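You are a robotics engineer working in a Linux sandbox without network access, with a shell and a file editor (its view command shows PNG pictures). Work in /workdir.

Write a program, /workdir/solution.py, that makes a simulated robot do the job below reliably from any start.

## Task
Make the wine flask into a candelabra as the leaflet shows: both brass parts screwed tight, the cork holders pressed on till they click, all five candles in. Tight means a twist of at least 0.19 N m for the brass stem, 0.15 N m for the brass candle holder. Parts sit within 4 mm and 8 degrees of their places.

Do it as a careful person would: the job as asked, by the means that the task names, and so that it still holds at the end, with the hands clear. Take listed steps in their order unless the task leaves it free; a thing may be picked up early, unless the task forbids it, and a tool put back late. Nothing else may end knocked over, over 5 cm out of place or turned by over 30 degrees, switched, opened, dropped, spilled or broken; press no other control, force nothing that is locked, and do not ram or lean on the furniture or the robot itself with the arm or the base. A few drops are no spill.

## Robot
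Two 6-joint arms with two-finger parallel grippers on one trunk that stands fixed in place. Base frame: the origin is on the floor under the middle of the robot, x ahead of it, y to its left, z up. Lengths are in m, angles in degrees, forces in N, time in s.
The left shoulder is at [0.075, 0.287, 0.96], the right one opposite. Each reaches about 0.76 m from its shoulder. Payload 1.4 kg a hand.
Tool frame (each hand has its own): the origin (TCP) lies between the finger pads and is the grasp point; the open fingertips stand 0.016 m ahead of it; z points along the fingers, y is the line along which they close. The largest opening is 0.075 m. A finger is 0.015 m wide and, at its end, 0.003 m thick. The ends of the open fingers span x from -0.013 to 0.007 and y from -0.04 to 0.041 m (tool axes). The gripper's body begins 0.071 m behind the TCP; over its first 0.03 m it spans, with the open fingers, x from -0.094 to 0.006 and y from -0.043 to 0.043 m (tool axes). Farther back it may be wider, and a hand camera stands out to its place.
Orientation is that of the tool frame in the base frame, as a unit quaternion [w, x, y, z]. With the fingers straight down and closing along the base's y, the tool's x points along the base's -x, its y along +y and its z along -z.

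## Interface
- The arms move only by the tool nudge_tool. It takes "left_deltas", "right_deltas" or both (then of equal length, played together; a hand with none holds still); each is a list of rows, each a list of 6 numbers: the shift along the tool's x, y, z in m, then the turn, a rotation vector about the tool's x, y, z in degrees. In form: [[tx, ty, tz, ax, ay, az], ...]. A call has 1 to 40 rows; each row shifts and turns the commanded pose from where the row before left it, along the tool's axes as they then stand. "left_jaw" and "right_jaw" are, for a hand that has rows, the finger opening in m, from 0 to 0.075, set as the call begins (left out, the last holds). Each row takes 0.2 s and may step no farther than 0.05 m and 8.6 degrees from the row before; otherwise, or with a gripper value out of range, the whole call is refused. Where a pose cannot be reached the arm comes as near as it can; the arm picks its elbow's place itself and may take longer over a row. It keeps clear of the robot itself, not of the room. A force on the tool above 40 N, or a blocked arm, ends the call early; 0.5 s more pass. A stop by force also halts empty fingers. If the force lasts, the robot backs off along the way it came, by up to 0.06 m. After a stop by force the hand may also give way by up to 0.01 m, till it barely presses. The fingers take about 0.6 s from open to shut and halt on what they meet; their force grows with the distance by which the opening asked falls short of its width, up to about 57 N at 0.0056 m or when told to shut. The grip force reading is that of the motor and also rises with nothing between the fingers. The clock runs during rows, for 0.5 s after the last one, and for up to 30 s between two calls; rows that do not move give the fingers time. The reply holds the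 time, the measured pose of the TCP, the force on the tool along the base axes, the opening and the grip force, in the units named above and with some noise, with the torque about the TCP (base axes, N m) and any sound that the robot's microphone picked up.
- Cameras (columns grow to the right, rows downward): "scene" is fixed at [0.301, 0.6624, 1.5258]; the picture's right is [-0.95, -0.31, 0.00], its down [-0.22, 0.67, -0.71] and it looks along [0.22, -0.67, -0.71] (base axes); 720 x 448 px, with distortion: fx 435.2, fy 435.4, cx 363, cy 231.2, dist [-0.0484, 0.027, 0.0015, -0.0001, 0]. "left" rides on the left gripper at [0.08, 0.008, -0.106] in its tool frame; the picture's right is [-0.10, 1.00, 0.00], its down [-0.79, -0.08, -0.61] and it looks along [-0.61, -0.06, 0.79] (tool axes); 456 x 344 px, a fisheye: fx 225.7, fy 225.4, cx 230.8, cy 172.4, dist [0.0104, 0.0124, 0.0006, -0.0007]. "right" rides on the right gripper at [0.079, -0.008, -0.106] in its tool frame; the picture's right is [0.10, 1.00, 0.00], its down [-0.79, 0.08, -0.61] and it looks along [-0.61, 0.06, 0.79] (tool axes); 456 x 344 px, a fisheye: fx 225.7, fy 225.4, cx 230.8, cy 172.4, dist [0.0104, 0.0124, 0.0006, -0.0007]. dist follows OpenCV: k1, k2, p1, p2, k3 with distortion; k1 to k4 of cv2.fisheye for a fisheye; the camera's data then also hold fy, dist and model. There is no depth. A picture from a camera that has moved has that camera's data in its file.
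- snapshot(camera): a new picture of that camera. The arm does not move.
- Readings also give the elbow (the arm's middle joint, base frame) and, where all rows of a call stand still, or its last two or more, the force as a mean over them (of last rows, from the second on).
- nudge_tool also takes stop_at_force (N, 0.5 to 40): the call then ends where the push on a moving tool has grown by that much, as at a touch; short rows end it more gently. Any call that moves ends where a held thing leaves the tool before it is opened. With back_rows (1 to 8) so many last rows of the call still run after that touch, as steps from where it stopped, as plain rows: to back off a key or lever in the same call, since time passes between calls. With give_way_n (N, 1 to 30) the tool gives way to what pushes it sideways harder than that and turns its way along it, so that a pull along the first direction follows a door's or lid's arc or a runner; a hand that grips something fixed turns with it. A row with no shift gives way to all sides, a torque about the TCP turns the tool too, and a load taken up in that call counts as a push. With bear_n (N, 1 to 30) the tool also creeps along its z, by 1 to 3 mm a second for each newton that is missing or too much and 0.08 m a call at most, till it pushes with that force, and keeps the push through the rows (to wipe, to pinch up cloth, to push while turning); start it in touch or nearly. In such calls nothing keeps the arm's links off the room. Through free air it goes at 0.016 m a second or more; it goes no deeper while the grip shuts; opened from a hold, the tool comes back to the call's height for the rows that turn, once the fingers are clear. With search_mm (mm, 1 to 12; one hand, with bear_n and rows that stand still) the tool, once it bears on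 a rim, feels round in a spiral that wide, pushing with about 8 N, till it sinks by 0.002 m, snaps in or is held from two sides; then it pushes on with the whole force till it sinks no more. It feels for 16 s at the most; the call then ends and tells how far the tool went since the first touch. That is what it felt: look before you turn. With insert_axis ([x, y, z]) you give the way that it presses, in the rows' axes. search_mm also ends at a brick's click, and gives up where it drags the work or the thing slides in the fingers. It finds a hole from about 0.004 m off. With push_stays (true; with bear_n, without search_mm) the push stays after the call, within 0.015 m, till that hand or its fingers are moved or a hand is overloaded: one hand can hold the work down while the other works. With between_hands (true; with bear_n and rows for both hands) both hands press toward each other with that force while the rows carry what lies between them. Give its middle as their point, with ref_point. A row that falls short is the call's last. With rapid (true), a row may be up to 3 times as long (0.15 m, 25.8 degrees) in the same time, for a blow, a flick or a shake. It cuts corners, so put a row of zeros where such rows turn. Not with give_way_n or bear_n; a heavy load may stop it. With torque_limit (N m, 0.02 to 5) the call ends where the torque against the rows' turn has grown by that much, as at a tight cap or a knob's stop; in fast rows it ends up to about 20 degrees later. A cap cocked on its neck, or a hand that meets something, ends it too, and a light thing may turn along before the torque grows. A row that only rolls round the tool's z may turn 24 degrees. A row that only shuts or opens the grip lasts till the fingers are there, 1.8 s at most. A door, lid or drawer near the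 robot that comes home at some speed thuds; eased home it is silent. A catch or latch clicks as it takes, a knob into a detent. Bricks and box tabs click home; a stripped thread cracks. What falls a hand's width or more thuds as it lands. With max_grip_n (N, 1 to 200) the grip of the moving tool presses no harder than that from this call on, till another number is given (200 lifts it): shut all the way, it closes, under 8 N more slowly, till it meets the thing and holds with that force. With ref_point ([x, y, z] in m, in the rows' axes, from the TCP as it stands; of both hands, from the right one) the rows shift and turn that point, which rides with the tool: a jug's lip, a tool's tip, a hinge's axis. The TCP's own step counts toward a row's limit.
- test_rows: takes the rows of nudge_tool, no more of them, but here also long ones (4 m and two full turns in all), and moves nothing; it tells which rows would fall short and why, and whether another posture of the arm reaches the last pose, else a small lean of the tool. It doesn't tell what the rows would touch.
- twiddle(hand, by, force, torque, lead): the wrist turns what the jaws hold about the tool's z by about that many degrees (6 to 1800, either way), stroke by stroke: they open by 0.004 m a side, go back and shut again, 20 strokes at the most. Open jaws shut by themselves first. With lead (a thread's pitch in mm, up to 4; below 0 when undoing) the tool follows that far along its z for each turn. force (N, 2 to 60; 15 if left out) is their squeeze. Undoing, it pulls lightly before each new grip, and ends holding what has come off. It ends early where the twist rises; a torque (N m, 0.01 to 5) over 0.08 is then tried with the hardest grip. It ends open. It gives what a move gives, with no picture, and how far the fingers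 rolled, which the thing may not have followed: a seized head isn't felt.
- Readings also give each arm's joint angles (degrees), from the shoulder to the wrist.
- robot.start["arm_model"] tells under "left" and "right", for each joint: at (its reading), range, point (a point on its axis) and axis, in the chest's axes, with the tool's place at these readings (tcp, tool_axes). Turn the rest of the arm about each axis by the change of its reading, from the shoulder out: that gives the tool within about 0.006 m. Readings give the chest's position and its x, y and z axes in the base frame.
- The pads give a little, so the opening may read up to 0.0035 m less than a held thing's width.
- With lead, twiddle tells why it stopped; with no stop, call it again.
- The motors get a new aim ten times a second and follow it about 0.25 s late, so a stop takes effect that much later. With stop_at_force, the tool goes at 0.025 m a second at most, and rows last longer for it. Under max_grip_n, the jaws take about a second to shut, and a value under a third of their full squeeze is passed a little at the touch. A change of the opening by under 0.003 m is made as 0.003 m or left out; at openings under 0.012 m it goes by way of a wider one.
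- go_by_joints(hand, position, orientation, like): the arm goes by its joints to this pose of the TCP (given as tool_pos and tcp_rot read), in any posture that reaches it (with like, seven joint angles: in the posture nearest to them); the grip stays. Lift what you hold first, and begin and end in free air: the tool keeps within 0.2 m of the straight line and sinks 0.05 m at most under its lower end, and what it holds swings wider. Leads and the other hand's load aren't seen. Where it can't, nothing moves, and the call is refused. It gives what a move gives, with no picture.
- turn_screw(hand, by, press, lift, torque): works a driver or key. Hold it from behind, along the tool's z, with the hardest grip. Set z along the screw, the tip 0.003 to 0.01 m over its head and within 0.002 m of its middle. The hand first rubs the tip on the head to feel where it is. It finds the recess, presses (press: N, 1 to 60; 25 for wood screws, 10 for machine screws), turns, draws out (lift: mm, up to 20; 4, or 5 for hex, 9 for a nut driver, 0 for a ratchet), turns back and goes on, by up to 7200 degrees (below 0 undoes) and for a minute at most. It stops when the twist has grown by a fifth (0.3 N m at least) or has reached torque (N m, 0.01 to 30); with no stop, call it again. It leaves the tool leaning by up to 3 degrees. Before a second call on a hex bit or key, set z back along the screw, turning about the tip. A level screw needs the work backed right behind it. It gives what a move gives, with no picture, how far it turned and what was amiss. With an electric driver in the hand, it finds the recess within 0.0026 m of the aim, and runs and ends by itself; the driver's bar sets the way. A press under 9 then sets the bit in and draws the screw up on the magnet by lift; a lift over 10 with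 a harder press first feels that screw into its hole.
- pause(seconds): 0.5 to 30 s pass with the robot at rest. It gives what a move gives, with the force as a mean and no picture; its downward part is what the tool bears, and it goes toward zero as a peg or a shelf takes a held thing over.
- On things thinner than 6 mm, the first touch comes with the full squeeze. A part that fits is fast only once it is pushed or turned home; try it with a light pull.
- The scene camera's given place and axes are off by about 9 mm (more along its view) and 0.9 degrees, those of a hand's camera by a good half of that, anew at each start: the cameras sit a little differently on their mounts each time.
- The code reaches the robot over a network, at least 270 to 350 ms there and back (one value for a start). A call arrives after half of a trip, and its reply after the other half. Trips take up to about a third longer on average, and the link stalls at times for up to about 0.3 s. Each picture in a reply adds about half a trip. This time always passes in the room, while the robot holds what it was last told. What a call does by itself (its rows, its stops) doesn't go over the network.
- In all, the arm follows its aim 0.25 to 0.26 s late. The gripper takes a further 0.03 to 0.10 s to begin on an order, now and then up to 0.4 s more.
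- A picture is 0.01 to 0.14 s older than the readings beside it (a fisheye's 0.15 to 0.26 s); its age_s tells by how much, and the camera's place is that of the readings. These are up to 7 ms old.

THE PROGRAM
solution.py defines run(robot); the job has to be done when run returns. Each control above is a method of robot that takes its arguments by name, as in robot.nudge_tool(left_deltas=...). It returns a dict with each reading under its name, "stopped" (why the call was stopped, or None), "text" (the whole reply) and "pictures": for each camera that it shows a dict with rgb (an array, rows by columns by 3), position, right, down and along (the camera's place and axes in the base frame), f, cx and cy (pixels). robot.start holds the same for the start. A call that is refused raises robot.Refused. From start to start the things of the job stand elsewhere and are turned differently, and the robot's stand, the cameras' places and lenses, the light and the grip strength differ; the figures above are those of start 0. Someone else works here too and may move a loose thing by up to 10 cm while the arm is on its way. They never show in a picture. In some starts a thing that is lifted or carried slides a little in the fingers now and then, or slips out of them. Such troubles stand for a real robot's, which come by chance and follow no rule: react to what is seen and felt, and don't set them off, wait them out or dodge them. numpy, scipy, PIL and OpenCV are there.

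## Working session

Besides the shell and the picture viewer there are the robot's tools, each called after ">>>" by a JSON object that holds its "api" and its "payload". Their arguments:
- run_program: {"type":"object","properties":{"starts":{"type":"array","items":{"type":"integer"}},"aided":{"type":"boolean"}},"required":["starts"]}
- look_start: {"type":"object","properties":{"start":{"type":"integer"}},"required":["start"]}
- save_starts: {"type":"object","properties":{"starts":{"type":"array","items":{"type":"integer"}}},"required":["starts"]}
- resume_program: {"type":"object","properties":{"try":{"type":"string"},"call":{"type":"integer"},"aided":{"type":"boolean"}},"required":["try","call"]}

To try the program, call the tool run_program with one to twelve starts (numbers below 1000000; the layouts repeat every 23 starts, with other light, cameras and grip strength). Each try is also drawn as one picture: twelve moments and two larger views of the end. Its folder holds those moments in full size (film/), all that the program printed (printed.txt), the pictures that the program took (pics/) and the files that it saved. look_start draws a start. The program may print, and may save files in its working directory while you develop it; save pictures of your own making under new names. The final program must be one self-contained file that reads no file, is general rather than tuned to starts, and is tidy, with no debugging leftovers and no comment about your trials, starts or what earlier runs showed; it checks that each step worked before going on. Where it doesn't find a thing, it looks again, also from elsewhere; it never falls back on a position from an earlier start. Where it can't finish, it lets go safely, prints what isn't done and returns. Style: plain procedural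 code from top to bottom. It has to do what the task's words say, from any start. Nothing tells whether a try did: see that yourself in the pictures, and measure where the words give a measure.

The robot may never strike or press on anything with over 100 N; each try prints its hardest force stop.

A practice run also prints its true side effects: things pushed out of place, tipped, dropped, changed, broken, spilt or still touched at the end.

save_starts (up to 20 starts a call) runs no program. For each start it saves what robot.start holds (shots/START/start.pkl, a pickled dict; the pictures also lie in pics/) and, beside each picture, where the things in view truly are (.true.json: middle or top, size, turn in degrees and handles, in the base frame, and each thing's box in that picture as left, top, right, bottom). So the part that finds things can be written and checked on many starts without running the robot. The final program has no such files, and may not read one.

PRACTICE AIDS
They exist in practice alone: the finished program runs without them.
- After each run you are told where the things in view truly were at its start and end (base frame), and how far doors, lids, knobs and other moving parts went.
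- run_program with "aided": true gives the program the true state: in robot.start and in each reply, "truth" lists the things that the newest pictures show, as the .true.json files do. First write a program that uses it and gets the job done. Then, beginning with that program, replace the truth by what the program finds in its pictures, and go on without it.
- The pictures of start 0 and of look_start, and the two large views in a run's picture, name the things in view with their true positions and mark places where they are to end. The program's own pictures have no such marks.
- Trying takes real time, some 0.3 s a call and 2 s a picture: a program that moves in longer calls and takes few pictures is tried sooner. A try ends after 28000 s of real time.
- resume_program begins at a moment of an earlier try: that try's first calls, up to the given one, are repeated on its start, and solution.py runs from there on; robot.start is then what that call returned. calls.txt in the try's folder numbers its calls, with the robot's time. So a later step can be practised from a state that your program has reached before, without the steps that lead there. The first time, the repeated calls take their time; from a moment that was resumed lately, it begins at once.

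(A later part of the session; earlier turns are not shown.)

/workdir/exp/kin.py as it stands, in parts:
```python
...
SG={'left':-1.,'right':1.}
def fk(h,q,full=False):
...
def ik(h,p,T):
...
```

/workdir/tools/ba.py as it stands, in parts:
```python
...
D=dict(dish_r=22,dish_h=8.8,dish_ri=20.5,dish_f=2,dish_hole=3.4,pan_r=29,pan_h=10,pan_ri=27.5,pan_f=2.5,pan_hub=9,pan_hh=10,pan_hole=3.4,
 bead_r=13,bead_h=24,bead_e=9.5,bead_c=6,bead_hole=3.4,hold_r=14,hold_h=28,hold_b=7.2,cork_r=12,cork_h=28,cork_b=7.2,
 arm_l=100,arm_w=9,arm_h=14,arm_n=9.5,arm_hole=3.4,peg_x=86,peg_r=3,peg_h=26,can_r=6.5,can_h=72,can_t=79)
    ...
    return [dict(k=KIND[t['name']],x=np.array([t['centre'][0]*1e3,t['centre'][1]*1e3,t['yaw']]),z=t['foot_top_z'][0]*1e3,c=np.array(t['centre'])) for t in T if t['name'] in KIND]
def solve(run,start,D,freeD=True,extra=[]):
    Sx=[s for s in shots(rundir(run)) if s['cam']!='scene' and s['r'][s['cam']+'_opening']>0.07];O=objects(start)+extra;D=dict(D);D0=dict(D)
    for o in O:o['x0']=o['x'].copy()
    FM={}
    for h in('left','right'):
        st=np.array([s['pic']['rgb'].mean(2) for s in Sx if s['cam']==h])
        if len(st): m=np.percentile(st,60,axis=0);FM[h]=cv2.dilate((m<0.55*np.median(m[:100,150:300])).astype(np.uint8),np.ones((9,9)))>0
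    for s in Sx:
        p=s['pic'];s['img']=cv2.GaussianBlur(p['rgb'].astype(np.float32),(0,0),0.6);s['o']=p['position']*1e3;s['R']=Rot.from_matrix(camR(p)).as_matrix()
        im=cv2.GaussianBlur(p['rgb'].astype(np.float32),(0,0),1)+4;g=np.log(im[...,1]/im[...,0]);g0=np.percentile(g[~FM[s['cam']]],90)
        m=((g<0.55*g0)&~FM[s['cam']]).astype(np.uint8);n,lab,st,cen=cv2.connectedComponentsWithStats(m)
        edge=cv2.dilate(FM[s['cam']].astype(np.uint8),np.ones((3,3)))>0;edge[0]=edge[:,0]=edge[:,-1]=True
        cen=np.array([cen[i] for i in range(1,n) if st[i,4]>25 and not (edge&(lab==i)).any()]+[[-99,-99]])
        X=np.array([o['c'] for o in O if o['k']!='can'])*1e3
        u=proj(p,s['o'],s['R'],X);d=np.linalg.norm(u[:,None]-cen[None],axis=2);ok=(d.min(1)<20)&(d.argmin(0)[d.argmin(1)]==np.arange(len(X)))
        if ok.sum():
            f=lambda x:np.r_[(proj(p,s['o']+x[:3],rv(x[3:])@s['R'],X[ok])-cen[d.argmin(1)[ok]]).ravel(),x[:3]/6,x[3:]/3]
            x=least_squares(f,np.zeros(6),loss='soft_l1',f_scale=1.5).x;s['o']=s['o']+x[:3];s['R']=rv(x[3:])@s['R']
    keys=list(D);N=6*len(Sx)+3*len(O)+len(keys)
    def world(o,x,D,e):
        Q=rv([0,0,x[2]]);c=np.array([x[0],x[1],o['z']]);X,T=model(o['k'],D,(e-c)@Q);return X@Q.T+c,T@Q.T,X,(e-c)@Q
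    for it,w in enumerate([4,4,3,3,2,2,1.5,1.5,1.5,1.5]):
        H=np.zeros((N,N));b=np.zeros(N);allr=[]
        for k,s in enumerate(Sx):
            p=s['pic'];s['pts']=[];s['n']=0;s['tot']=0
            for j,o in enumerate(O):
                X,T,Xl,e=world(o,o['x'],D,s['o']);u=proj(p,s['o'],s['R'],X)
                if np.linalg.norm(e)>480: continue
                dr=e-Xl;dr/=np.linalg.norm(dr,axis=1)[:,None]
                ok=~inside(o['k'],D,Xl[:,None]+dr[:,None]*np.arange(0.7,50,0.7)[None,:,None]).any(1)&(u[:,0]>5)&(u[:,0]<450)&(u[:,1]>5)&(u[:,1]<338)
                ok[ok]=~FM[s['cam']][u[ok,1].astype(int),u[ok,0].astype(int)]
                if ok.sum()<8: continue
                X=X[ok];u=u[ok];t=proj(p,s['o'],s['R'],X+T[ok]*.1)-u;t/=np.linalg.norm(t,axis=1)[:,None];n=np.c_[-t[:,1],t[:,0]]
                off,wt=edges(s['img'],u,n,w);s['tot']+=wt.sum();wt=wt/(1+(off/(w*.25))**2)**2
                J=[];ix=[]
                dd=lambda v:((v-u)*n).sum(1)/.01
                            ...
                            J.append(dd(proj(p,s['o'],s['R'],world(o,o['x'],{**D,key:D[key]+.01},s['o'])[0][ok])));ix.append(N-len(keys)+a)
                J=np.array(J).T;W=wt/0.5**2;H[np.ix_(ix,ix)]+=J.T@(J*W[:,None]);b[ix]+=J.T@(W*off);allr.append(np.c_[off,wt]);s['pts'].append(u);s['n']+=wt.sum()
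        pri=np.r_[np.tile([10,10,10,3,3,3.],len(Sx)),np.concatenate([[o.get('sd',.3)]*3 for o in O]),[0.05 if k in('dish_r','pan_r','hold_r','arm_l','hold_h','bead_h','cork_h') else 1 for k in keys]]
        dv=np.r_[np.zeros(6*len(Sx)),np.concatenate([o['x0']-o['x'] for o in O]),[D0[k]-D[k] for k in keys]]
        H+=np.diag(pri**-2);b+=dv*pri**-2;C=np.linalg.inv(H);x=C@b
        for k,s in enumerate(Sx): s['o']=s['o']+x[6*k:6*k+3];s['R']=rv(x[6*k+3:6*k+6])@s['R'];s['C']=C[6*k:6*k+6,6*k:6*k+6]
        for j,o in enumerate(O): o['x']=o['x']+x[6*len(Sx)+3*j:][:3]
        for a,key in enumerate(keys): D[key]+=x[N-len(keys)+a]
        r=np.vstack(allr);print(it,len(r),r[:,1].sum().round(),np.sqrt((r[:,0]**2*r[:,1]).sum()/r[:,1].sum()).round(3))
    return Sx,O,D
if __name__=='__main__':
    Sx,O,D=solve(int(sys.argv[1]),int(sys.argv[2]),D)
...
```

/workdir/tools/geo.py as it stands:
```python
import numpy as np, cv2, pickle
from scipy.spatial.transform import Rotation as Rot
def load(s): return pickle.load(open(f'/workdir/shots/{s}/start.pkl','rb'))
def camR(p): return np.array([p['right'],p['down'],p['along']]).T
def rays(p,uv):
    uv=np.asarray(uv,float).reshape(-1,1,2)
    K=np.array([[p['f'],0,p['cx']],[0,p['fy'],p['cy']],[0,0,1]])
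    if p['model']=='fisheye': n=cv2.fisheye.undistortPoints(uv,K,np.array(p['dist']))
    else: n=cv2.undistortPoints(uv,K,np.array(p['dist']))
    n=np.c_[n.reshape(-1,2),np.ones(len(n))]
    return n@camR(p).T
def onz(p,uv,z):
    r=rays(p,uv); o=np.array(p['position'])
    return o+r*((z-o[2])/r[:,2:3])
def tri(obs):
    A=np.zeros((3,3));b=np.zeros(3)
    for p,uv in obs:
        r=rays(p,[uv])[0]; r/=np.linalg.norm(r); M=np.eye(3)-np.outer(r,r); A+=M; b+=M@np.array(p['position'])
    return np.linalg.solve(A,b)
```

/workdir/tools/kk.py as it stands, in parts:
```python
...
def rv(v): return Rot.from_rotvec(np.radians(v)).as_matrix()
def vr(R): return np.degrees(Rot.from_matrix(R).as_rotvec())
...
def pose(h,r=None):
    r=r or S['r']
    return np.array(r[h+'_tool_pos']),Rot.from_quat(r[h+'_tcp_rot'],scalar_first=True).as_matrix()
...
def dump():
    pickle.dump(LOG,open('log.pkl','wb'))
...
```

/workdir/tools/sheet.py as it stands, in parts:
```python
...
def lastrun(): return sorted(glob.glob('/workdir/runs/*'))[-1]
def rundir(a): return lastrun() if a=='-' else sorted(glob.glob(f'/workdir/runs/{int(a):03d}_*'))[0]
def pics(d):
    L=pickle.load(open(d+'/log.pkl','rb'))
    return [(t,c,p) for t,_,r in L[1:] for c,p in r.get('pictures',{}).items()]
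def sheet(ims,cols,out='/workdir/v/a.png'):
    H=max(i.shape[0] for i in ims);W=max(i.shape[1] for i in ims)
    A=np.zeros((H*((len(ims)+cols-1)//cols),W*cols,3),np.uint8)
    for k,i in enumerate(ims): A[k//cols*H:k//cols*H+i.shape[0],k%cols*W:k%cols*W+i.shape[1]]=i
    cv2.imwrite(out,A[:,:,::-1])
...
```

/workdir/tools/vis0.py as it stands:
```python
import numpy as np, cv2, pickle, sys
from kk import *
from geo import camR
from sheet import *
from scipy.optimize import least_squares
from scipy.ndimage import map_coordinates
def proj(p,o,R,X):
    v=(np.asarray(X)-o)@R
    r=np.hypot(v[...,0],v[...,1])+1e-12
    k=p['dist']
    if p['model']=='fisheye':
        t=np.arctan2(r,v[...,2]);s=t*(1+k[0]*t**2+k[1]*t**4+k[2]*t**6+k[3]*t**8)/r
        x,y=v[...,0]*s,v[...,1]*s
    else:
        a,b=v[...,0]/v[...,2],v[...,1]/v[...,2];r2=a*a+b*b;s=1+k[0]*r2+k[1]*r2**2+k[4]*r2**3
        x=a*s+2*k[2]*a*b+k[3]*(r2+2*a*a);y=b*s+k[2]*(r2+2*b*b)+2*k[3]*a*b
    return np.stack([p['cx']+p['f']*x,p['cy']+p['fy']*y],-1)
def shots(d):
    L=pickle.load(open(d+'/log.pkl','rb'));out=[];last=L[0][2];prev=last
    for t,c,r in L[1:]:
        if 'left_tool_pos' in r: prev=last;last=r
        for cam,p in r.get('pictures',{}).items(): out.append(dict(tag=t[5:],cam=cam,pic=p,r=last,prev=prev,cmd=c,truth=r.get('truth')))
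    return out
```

```bash
cd /workdir; python3 - <<'E'
import re
s=open('tools/sheet.py').read()
s=s.replace("""def rundir(a): return lastrun() if a=='-' else sorted(glob.glob(f'/workdir/runs/{int(a):03d}_*'))[0]""",
"""def rundir(a):
    a=str(a);n,_,st=a.partition('_')
    n=lastrun().split('/')[-1][:3] if n in('-','') else n
    return sorted(glob.glob(f'/workdir/runs/{int(n):03d}_start{st or "*"}')+glob.glob(f'/workdir/runs/{int(n):03d}_start{st}_*'))[0]""")
open('tools/sheet.py','w').write(s)
s=open('tools/ba.py').read()
s=s.replace("def solve(run,start,D,freeD=True,extra=[]):","def solve(run,start,D,freeD=True,extra=[],init=None):")
s=s.replace("    keys=list(D);","    if init:\n        for s,i in zip(Sx,init): s['o'],s['R']=i\n    keys=list(D);")
s=s.replace("for s in Sx if s['cam']==h])","for s in Sx if s['cam']==h and s['tag']=='cal'])").replace("np.linalg.norm(e)>480","np.linalg.norm(e)>600")
s=s.replace("r=np.vstack(allr);print","r=np.vstack(allr)\n    print")
s=s[:s.index("if __name__")]
open('tools/ba.py','w').write(s)
E
cd tools; cat > an3.py <<'E'
from ba import *
np.set_printoptions(precision=2,suppress=True,linewidth=220,floatmode='fixed',sign=' ')
def grav(h,q):
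    def U(q):
        p,T,P=fk(h,q,True)
        return 9.8*(1.2*(P[0][2]+P[1][2])/2+0.85*(P[1][2]+P[2][2])/2+0.46*(P[3][2]*.8+.2*P[2][2])+0.35*(P[3]+T[:,2]*.035)[2]+0.55*(P[3]+T[:,2]*.085+T[:,0]*0.015)[2])
    return np.array([-(U(q+e*.01)-U(q-e*.01))/np.radians(.02) for e in np.eye(6)])
def prep(Sx,h):
    A=[s for s in Sx if s['cam']==h];rel=[]
    for s in A:
        p=s['pic'];tp,T=pose(h,s['r']);rel.append(np.r_[(p['position']-tp)@T*1e3,vr(T.T@camR(p))])
    m=np.mean(rel,0)
    for s in A:
        p=s['pic'];T=Rot.from_matrix(camR(p)).as_matrix()@rv(m[3:6]).T;s['q']=ik(h,p['position']-T@m[:3]*1e-3,T)[0];s['g']=grav(h,s['q']);s['lag']=ik(h,*s['cmd'][h])[0]-s['q']
        s['W']=np.linalg.cholesky(np.linalg.inv(s['C']*2+np.diag([.2,.2,.2,.03,.03,.03])**2)).T;s['m']=m
    return A,m,np.std(rel,0)
def pred(x,s):
    h=s['cam'];m=s['m'];p,T=fk(h,s['q']+x[:6]+x[12:18]*s['g']+x[18:24]*np.tanh(s['lag']*5)+x[24:30]*(s['q']-[0,20,90,40,90,0])/100)
    B=rv(x[33:36]);c=np.array([60,-300*SG[h],960]);return c+B@(p*1e3+T@(m[:3]+x[6:9])-c)+x[30:33],B@T@rv(x[9:12])@rv(m[3:6])
def err(x,s):
    o,R=pred(x,s);return np.r_[o-s['o'],vr(R@s['R'].T)]
def fit(A,pr,name=None):
    A=[s for s in A if s['n']/max(s['tot'],1)>0.35 and s['n']>80 and s['tag']=='cal']
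    sd=np.r_[[3]*6,[4]*3,[.5]*3,[1*pr[0]]*6,[.5*pr[1]]*6,[2*pr[2]]*6,[5*pr[3]]*3,[.5*pr[4]]*3]+1e-5
    r=least_squares(lambda x:np.r_[np.concatenate([s['W']@err(x*sd,s) for s in A]),x],np.zeros(36),loss='soft_l1',max_nfev=12);x=r.x*sd
    if name: print(name,len(A),'cost',round(r.cost,1),'off',x[:6],'mount',x[6:12],'g',x[13:18],'\n     bl',x[18:24],*(['sc',x[24:30]] if pr[2] else []),*(['base',x[30:]] if pr[3] else []),'med',np.median(np.abs([err(x,s) for s in A]),0))
    return x
if __name__=='__main__':
    run=sys.argv[1];st=int(run.split('_')[1])
    D.update(dish_h=9,dish_ri=20.4,dish_f=2.2,pan_h=10.4,pan_hh=10.5,bead_e=10.4,peg_h=26.4,can_h=71,can_t=79)
    ex=[];init=None
    for it in range(3):
        Sx,O,D2=solve(run,st,D,init=init,freeD=it==2);X={}
        for h in SG: X[h]=fit(prep(Sx,h)[0],[1,1,0,1,0])
        init=[pred(X[s['cam']],s) for s in Sx]
    for s in Sx: del s['img']
    pickle.dump((Sx,O,D2),open(f'/workdir/v/ba{run}.pkl','wb'))
    print({k:round(float(v),2) for k,v in D2.items() if abs(v-D[k])>0.1})
    for h in SG:
        A,m,sd=prep(Sx,h);print(h,m,sd)
        for name,pr in(('g+bl',[1,1,0,0,0]),('+base',[1,1,0,1,0]),('all',[1,1,1,1,1])): fit(A,pr,name)
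E
(python3 an3.py 7_0 >/tmp/a; python3 an3.py 7_46 > /tmp/c) & python3 an3.py 7_23 > /tmp/b; wait; cat /tmp/a /tmp/b /tmp/c
```

```text
9 105723 39362.0 0.216
9 105699 39298.0 0.215
9 105665 34457.0 0.218
9 106693 38143.0 0.218
9 106728 39462.0 0.215
9 107311 39281.0 0.214
{'dish_r': 22.14, 'dish_f': 1.81, 'pan_h': 10.62, 'pan_ri': 27.61, 'pan_f': 3.02, 'pan_hub': 9.15, 'pan_hh': 11.21, 'pan_hole': 2.86, 'bead_e': 10.55, 'bead_c': 5.7}
left [  79.33    7.81 -106.96  -28.41  -31.45   91.74] [ 0.16  0.17  0.17  0.05  0.05  0.04]
g+bl 18 cost 222.9 off [-0.60 -2.93  1.00 -1.00 -1.90  0.30] mount [ 2.26 -1.44 -1.66  0.26  0.05  0.04] g [ 0.17  0.06  0.08  0.15 -0.00] 
     bl [-0.18  0.01  0.06 -0.09 -0.22 -0.07] med [ 0.77  1.47  1.53  0.21  0.13  0.08]
+base 18 cost 109.7 off [-0.66 -1.09  0.66 -1.08 -1.76  0.23] mount [ 0.02 -0.53 -2.89  0.38  0.10  0.01] g [ 0.09 -0.17  0.68  0.21 -0.01] 
     bl [-0.20 -0.10 -0.06 -0.08 -0.19 -0.11] base [-6.25  1.73  0.58  0.00 -0.00  0.00] med [ 0.37  0.60  0.76  0.07  0.08  0.06]
all 18 cost 73.5 off [-0.81 -1.27 -0.28 -0.54 -2.12  0.32] mount [ 0.59 -0.12 -1.66  0.46  0.07 -0.00] g [ 0.11  0.01  0.22  0.10  0.01] 
     bl [-0.18 -0.06 -0.06 -0.05 -0.13 -0.13] sc [ 0.49  0.30  0.60  0.20 -0.57  0.17] base [-5.09  0.99  0.32  0.35 -0.34  0.02] med [ 0.66  0.35  0.45  0.08  0.08  0.07]
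right [  80.72   -9.06 -105.61  -30.48  -27.76   81.09] [ 0.14  0.15  0.18  0.05  0.06  0.05]
g+bl 13 cost 259.8 off [ 2.40 -0.99 -0.20 -1.24  2.24 -2.88] mount [ 1.95 -0.77 -0.55  0.10  0.06 -0.06] g [ 0.05 -0.01  0.10  0.06  0.00] 
     bl [-0.15  0.06  0.03 -0.14 -0.17  0.05] med [ 1.26  1.66  1.51  0.23  0.18  0.27]
+base 13 cost 372.5 off [ 1.73 -0.19 -0.33 -0.21  1.14 -2.69] mount [ 0.05 -0.14 -0.10  0.02 -0.02 -0.07] g [ 0.00 -0.19 -0.01 -0.00  0.00] 
     bl [-0.01  0.02 -0.03 -0.01 -0.03  0.01] base [ 0.13  0.06  0.12 -0.00 -0.00  0.00] med [ 3.94  1.55  3.78  0.28  1.12  0.15]
all 13 cost 1154.3 off [ 0.97 -0.09 -0.27 -0.24  0.43 -1.13] mount [-0.03 -0.01 -0.01  0.01 -0.01 -0.03] g [-0.03 -0.15 -0.02 -0.00  0.00] 
     bl [-0.01 -0.01 -0.01 -0.00 -0.01  0.00] sc [ 0.21  0.02  0.01 -0.02  0.01 -0.18] base [ 0.07  0.13  0.04 -0.01 -0.02  0.03] med [ 5.22  1.52  5.09  1.26  1.80  1.82]
9 108736 33375.0 0.231
9 108570 25539.0 0.26
9 109336 28763.0 0.25
{'dish_h': 8.61, 'dish_ri': 20.77, 'dish_f': 1.28, 'dish_hole': 3.05, 'pan_h': 9.5, 'pan_f': 2.27, 'pan_hub': 8.66, 'pan_hh': 10.16, 'bead_e': 10.74, 'bead_hole': 3.1}
left [  79.36    7.83 -106.99  -28.39  -31.38   91.71] [ 0.17  0.20  0.16  0.07  0.06  0.05]
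g+bl 7 cost 57.4 off [-0.21 -2.19  0.04 -1.07 -1.64  0.95] mount [ 5.01 -2.88 -0.58  0.12  0.00  0.08] g [ 0.10  0.28 -0.07  0.05 -0.00] 
     bl [-0.01  0.03 -0.00 -0.08 -0.15 -0.04] med [ 1.56  1.21  0.58  0.08  0.23  0.20]
+base 7 cost 100.3 off [-0.04 -1.39  0.07 -0.61 -1.54  1.03] mount [ 1.82 -0.47 -0.39  0.07  0.06 -0.01] g [ 0.05  0.14 -0.04  0.05 -0.00] 
     bl [ 0.02  0.05 -0.01 -0.01 -0.18  0.09] base [-1.98  0.34 -0.42 -0.00  0.00  0.00] med [ 3.62  1.51  0.81  0.13  0.56  0.13]
all 7 cost 143.8 off [ 0.12 -0.69  0.07 -0.11 -1.46  1.15] mount [ 0.77 -0.30 -0.24  0.04  0.02 -0.02] g [-0.01  0.07 -0.01  0.02 -0.00] 
     bl [ 0.02  0.04 -0.02 -0.00 -0.09  0.05] sc [ 0.08  0.18 -0.29  0.06 -0.14  0.33] base [-1.00 -0.07 -0.09 -0.04  0.00 -0.00] med [ 4.50  2.48  1.64  0.21  0.90  0.07]
right [  80.77   -9.00 -105.61  -30.53  -27.71   81.05] [ 0.14  0.19  0.17  0.05  0.06  0.04]
g+bl 8 cost 172.6 off [ 1.62  0.19 -0.56 -0.73  1.67 -2.79] mount [-0.33  0.18  0.21  0.00 -0.05 -0.08] g [ 0.03 -0.32 -0.04 -0.02 -0.00] 
     bl [ 0.00 -0.03  0.02  0.00 -0.01  0.02] med [ 0.98  1.42  4.19  0.12  0.32  0.26]
+base 8 cost 335.0 off [ 1.40  0.21 -0.56 -0.78  1.35 -2.33] mount [-0.30  0.19  0.22  0.00 -0.04 -0.07] g [ 0.03 -0.33 -0.04 -0.02 -0.00] 
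     bl [ 0.00 -0.02  0.02  0.01 -0.01  0.02] base [ 0.52  0.29 -0.08 -0.00 -0.00  0.00] med [ 1.79  1.56  4.12  0.50  0.53  0.75]
all 8 cost 160.4 off [ 1.48  0.17 -0.52 -0.66  1.65 -2.70] mount [-0.32  0.15  0.19  0.01 -0.05 -0.08] g [ 0.02 -0.30 -0.04 -0.02 -0.00] 
     bl [ 0.00 -0.03  0.02  0.00 -0.01  0.02] sc [ 0.34 -0.03  0.12 -0.07  0.14 -0.56] base [ 0.53  0.23 -0.02 -0.04 -0.04  0.04] med [ 1.03  1.52  4.20  0.11  0.33  0.19]Traceback (most recent call last):
  File "/workdir/tools/an3.py", line 34, in <module>
    for h in SG: X[h]=fit(prep(Sx,h)[0],[1,1,0,1,0])
                      ~~~^^^^^^^^^^^^^^^^^^^^^^^^^^^
  File "/workdir/tools/an3.py", line 25, in fit
    r=least_squares(lambda x:np.r_[np.concatenate([s['W']@err(x*sd,s) for s in A]),x],np.zeros(36),loss='soft_l1',max_nfev=12);x=r.x*sd
    return func(*args, **kwargs)
    vector_fun = VectorFunction(
        fun_wrapped,
    ...<6 lines>...
        workers=workers
    )
    self._update_fun()
    ~~~~~~~~~~~~~~~~^^
    self.f = self.fun_wrapped(xp_copy(self.x))
             ~~~~~~~~~~~~~~~~^^^^^^^^^^^^^^^^^
    return np.atleast_1d(self.fun(x))
                         ~~~~~~~~^^^
    return self.f(x, *self.args, **self.kwargs)
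           ~~~~~~^^^^^^^^^^^^^^^^^^^^^^^^^^^^^^
  File "/workdir/tools/an3.py", line 25, in <lambda>
    r=least_squares(lambda x:np.r_[np.concatenate([s['W']@err(x*sd,s) for s in A]),x],np.zeros(36),loss='soft_l1',max_nfev=12);x=r.x*sd
                                   ~~~~~~~~~~~~~~^^^^^^^^^^^^^^^^^^^^^^^^^^^^^^^^^
ValueError: need at least one array to concatenate
```

```bash
cd /workdir/tools; python3 -c "
from geo import *
from sheet import sheet
ims=[]
for s in range(1,21):
    d=load(s);ims.append(d['pictures']['left' if s%3 else 'right']['rgb'][30:280])
sheet(ims,4)
"
```

```text
(no output)
```

View /workdir/v/a.png

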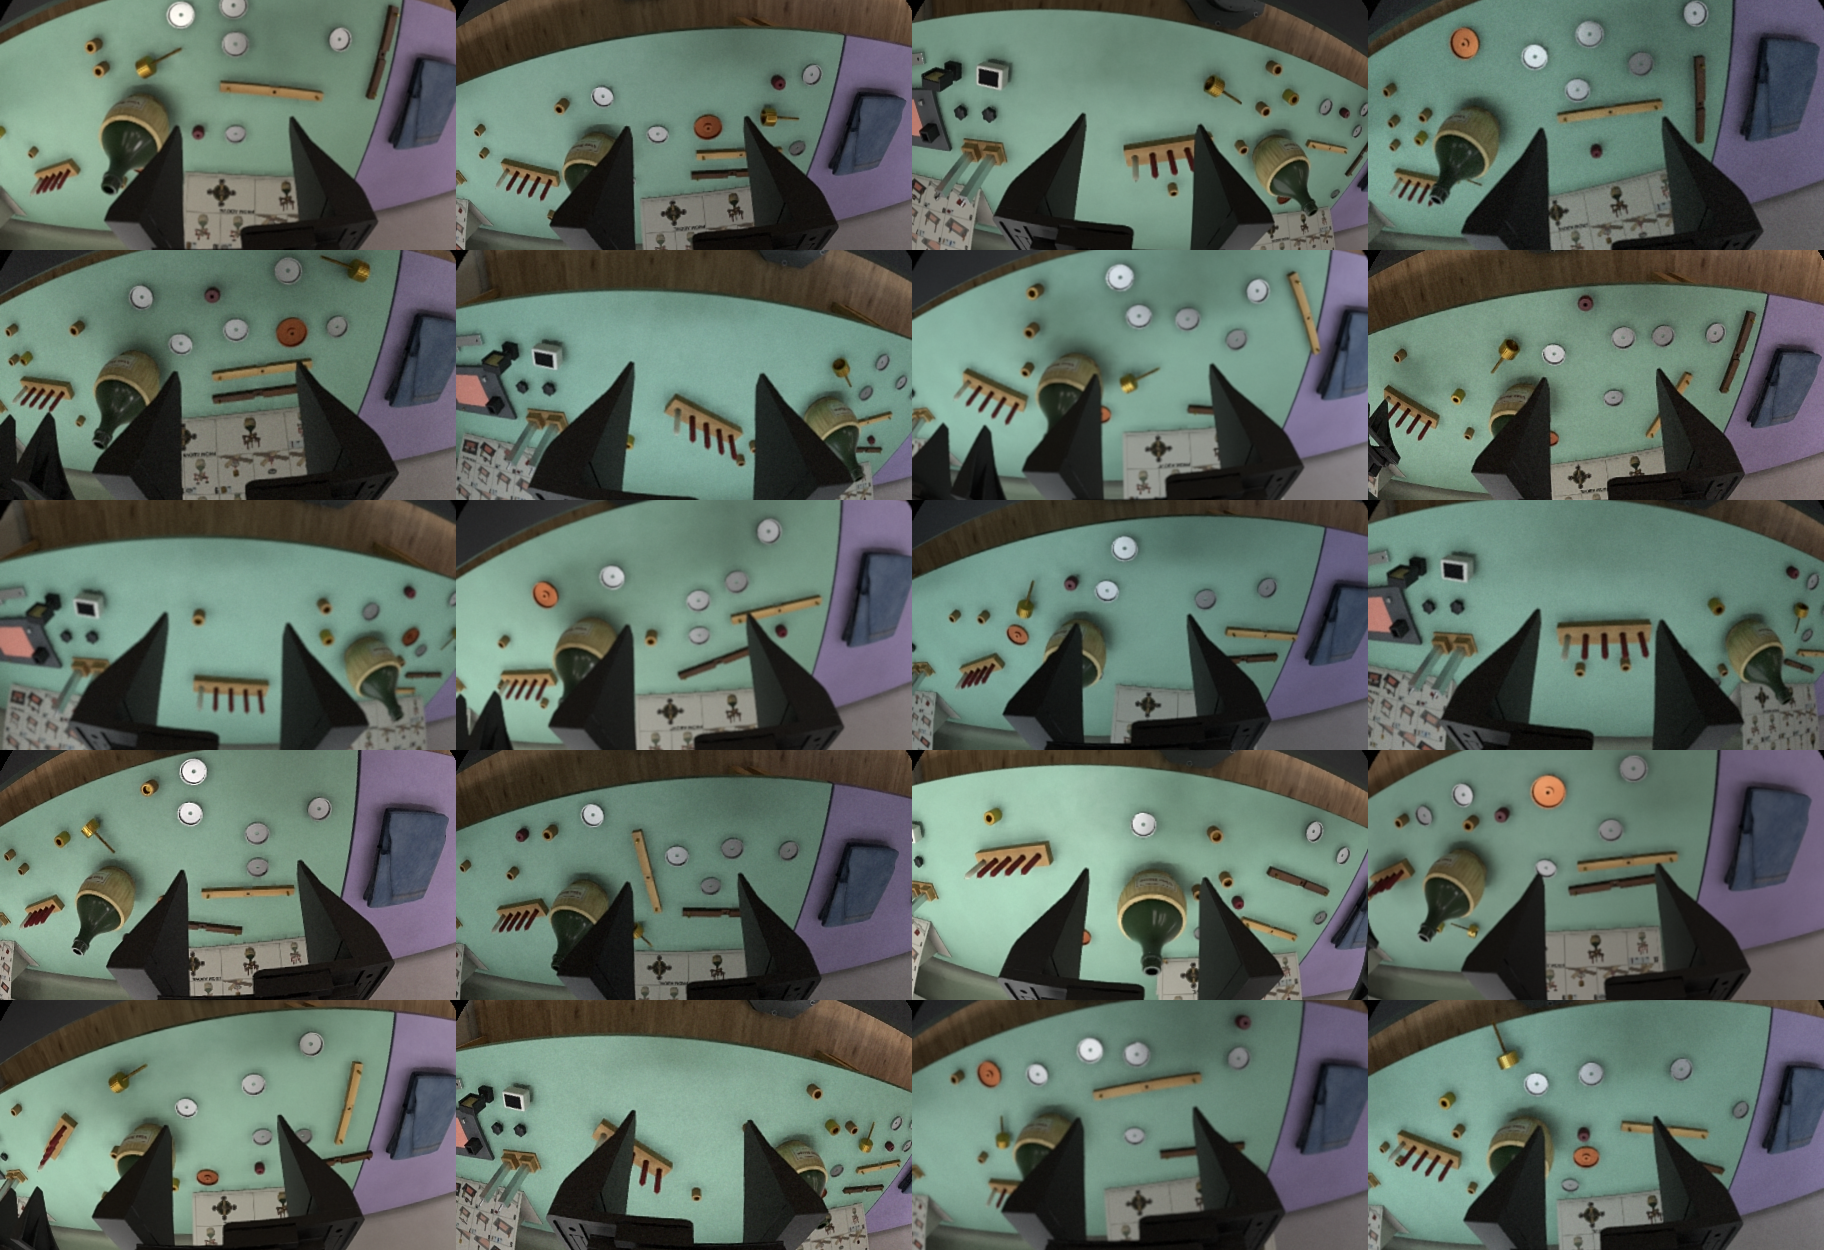

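```bash
cd /workdir && ls -la . exp tools runs shots | head -120 && cat exp/base.py exp/kin.py
```

```text
.:
total 44
drwxr-xr-x  9 agent agent 4096 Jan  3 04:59 .
drwxr-xr-x 22 root  root  4096 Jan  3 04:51 ..
drwxr-xr-x  2 agent agent 4096 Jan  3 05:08 exp
drwxr-xr-x  2 agent agent 4096 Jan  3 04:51 pics
drwxr-xr-x  9 agent agent 4096 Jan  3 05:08 runs
drwxr-xr-x 28 agent agent 4096 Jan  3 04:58 shots
-rw-r--r--  1 agent agent 5943 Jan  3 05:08 solution.py
drwxr-xr-x  3 agent agent 4096 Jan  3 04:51 start0
drwxr-xr-x  2 agent agent 4096 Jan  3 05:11 tools
drwxr-xr-x  2 agent agent 4096 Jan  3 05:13 v

exp:
total 32
drwxr-xr-x 2 agent agent 4096 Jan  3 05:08 .
drwxr-xr-x 9 agent agent 4096 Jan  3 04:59 ..
-rw-r--r-- 1 agent agent 1895 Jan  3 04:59 base.py
-rw-r--r-- 1 agent agent 1445 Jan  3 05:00 e1.py
-rw-r--r-- 1 agent agent 2323 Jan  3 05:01 e2.py
-rw-r--r-- 1 agent agent  820 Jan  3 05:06 e3.py
-rw-r--r-- 1 agent agent 1285 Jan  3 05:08 e4.py
-rw-r--r-- 1 agent agent 2763 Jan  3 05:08 kin.py

runs:
total 36
drwxr-xr-x 9 agent agent 4096 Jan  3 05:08 .
drwxr-xr-x 9 agent agent 4096 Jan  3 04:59 ..
drwxr-xr-x 4 agent agent 4096 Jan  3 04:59 003_start0
drwxr-xr-x 4 agent agent 4096 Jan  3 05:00 004_start0
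drwxr-xr-x 4 agent agent 4096 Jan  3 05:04 005_start0
drwxr-xr-x 4 agent agent 4096 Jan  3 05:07 006_start0
drwxr-xr-x 4 agent agent 4096 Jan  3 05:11 007_start0
drwxr-xr-x 4 agent agent 4096 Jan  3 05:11 007_start23
drwxr-xr-x 4 agent agent 4096 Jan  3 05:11 007_start46

shots:
total 112
drwxr-xr-x 28 agent agent 4096 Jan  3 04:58 .
drwxr-xr-x  9 agent agent 4096 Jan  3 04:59 ..
drwxr-xr-x  3 agent agent 4096 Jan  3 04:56 0
drwxr-xr-x  3 agent agent 4096 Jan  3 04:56 1
drwxr-xr-x  3 agent agent 4096 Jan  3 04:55 10
drwxr-xr-x  3 agent agent 4096 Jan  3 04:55 11
drwxr-xr-x  3 agent agent 4096 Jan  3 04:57 12
drwxr-xr-x  3 agent agent 4096 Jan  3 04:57 13
drwxr-xr-x  3 agent agent 4096 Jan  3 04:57 14
drwxr-xr-x  3 agent agent 4096 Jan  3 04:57 15
drwxr-xr-x  3 agent agent 4096 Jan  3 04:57 16
drwxr-xr-x  3 agent agent 4096 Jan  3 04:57 17
drwxr-xr-x  3 agent agent 4096 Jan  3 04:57 18
drwxr-xr-x  3 agent agent 4096 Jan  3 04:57 19
drwxr-xr-x  3 agent agent 4096 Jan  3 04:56 2
drwxr-xr-x  3 agent agent 4096 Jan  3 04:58 20
drwxr-xr-x  3 agent agent 4096 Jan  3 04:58 21
drwxr-xr-x  3 agent agent 4096 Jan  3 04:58 22
drwxr-xr-x  3 agent agent 4096 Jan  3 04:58 23
drwxr-xr-x  3 agent agent 4096 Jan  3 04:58 24
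drwxr-xr-x  3 agent agent 4096 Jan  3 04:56 3
drwxr-xr-x  3 agent agent 4096 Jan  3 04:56 4
drwxr-xr-x  3 agent agent 4096 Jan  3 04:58 46
drwxr-xr-x  3 agent agent 4096 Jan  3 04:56 5
drwxr-xr-x  3 agent agent 4096 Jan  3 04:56 6
drwxr-xr-x  3 agent agent 4096 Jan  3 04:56 7
drwxr-xr-x  3 agent agent 4096 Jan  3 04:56 8
drwxr-xr-x  3 agent agent 4096 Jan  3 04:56 9

tools:
total 60
drwxr-xr-x 2 agent agent 4096 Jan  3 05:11 .
drwxr-xr-x 9 agent agent 4096 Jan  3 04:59 ..
-rw-r--r-- 1 agent agent  499 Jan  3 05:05 an1.py
-rw-r--r-- 1 agent agent 1952 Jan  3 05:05 an2.py
-rw-r--r-- 1 agent agent 2589 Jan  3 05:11 an3.py
-rw-r--r-- 1 agent agent 8786 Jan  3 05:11 ba.py
-rw-r--r-- 1 agent agent  873 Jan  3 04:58 geo.py
-rw-r--r-- 1 agent agent 4658 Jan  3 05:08 kk.py
-rw-r--r-- 1 agent agent 1067 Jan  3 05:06 ortho.py
-rw-r--r-- 1 agent agent 1472 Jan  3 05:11 sheet.py
-rw-r--r-- 1 agent agent  824 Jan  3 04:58 tab.py
-rw-r--r-- 1 agent agent  977 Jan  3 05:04 vis0.py
import numpy as np, cv2, pickle, time
from scipy.spatial.transform import Rotation as Rot
np.set_printoptions(precision=4,suppress=True,linewidth=200)
S={}
LOG=[]
DOWN=np.diag([-1.,1,-1])
def rv(v): return Rot.from_rotvec(np.radians(v)).as_matrix()
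def vr(R): return np.degrees(Rot.from_matrix(R).as_rotvec())
def ori(yaw=0,pitch=0,roll=0): return rv([0,0,yaw])@rv([0,-pitch,0])@DOWN@rv([0,0,roll])
def pose(h,r=None):
    r=r or S['r']
    return np.array(r[h+'_tool_pos']),Rot.from_quat(r[h+'_tcp_rot'],scalar_first=True).as_matrix()
def init(robot):
    S['robot']=robot;S['r']=robot.start
    S['cmd']={h:pose(h) for h in('left','right')}
    LOG.append(('start',dict(S['cmd']),robot.start))
def note(tag,r):
    if 'left_tool_pos' in r: S['r']=r
    LOG.append((tag,dict(S['cmd']),r)); return r
def show(h,tag=''):
    r=S['r'];p,R=pose(h);c,C=S['cmd'][h]
    print(tag,h[0],'t',r['t'],'p',p,'dp',((p-c)*1000).round(1),'dR',vr(R@C.T).round(1),'F',r[h+'_force'],'M',r[h+'_moment'],'op',r[h+'_opening'],r[h+'_gripper_force'],'q',r[h+'_joint angles'],r['stopped'])
def rows_to(h,p,R,step=0.03,turn=7):
    c,C=S['cmd'][h]
    w=vr(C.T@R);n=int(max(1,np.ceil(np.linalg.norm(p-c)/step),np.ceil(np.linalg.norm(w)/turn)))
    return [list((C@rv(w*i/n)).T@(p-c)/n)+list(w/n) for i in range(n)]
def move(h,p,R=None,step=0.03,turn=7,still=0,tag='',jaw=None,quiet=False,**kw):
    p=np.array(p,float);R=S['cmd'][h][1] if R is None else R
    rows=rows_to(h,p,R,step,turn)+[[0]*6]*still
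    if jaw is not None: kw[h+'_jaw']=jaw
    for i in range(0,len(rows),40):
        r=S['robot'].nudge_tool(**{h+'_deltas':[[float(x) for x in q] for q in rows[i:i+40]]},**kw)
    S['cmd'][h]=(p,R)
    note('move '+tag,r)
    if not quiet or r['stopped']: show(h,tag)
    return r
def snap(c,tag=''):
    return note('snap '+tag,S['robot'].snapshot(camera=c))
def dump():
    pickle.dump(LOG,open('log.pkl','wb'))
LIM=np.array([[-148,173],[-88,118],[2,175],[-88,88],[2,178],[-118,118.]])
SG={'left':-1.,'right':1.}
def fk(h,q,full=False):
    s=SG[h];B=np.array([0.06,-0.3*s,0.96])
    R=rv([0,0,s*q[0]]);p0=B+R@[0.02,0,0]
    R=R@rv([0,q[1],0]);p1=p0+R@[0,0,0.264]
    R=R@rv([0,q[2]-90,0]);p2=p1+R@[0.245,0,0.06]
    R=R@rv([0,q[3],0]);p3=p2+R@[0.074,0,0]
    R=R@rv([0,0,-s*(q[4]-90)])@rv([s*q[5],0,0])
    p=p3+R@[0.1663,0,-0.044];T=R@np.array([[0,0,1],[0,1,0],[-1,0,0.]])
    return (p,T,[p0,p1,p2,p3]) if full else (p,T)
def ik(h,p,T):
    s=SG[h];W=p-T@np.array([0.044,0,0.1663])-np.array([0.06,-0.3*s,0.96])
    a1=np.arctan2(W[1],W[0]);R1=rv([0,0,np.degrees(a1)]);A=R1.T@T
    z=A[:,2];a5=np.arcsin(np.clip(z[1],-1,1));th=np.arctan2(-z[2],z[0])
    y=(rv([0,np.degrees(th),0])@rv([0,0,np.degrees(a5)])).T@A[:,1];a6=np.arctan2(y[2],y[1])
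    u=np.hypot(W[0],W[1])-0.02-0.074*np.cos(th);v=W[2]+0.074*np.sin(th)
    L1=0.264;L2=np.hypot(0.245,0.06);c=(u*u+v*v-L1*L1-L2*L2)/(2*L1*L2)
    e=np.arccos(np.clip(c,-1,1));a2=np.arctan2(u,v)-np.arctan2(L2*np.sin(e),L1+L2*np.cos(e))
    a3=e+np.arctan2(0.06,0.245)
    q=np.degrees([s*a1,a2,a3,th-a2-a3+np.pi/2,np.pi/2-s*a5,s*a6])
    m=min((q-LIM[:,0]).min(),(LIM[:,1]-q).min(),np.degrees(e)-15 if c<1 else -15-100*(c-1))
    return q,m
def jmove(h,p,R,still=1,rate=1.0,**kw):
    """joint-space interpolated move"""
    p=np.array(p,float);q0,_=ik(h,*S['cmd'][h]);q1,m=ik(h,p,R)
    assert m>0,(q1,m)
    n=max(1,int(np.abs(q1-q0).max()/(8*rate)))
    while True:
        P=[S['cmd'][h]]+[fk(h,q0+(q1-q0)*i/n) for i in range(1,n)]+[(p,R)]
        rows=[np.r_[a[1].T@(b[0]-a[0]),vr(a[1].T@b[1])] for a,b in zip(P,P[1:])]
        if max(np.linalg.norm(r[:3]) for r in rows)<0.04*rate and max(np.linalg.norm(r[3:]) for r in rows)<8*rate: break
        n+=1
    rows=[r.tolist() for r in rows]+[[0.]*6]*still
    tag=kw.pop('tag','')
    if 'jaw' in kw: kw[h+'_jaw']=kw.pop('jaw')
    for i in range(0,len(rows),40): r=S['robot'].nudge_tool(**{h+'_deltas':rows[i:i+40]},**kw)
    S['cmd'][h]=(p,R);note('move '+tag,r);show(h,tag);return r
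def jac(h,q):
    p,T=fk(h,q);J=np.zeros((6,6))
    for i in range(6):
        p2,T2=fk(h,q+np.eye(6)[i]*0.01);J[:,i]=np.r_[(p2-p)/np.radians(0.01),vr(T2@T.T)/0.01]
    return J
def qread(h,r=None):
    r=r or S['r'];return np.delete(np.array(r[h+'_joint angles'],float),2)
def qpath(h,Q,still=0,tag='',quiet=False,**kw):
    P=[S['cmd'][h]]+[fk(h,q) for q in Q]
    rows=[np.r_[a[1].T@(b[0]-a[0]),vr(a[1].T@b[1])].tolist() for a,b in zip(P,P[1:])]+[[0.]*6]*still
    if 'jaw' in kw: kw[h+'_jaw']=kw.pop('jaw')
    for i in range(0,len(rows),40): r=S['robot'].nudge_tool(**{h+'_deltas':rows[i:i+40]},**kw)
    S['cmd'][h]=P[-1];note('move '+tag,r)
    if not quiet: show(h,tag)
    return r
```

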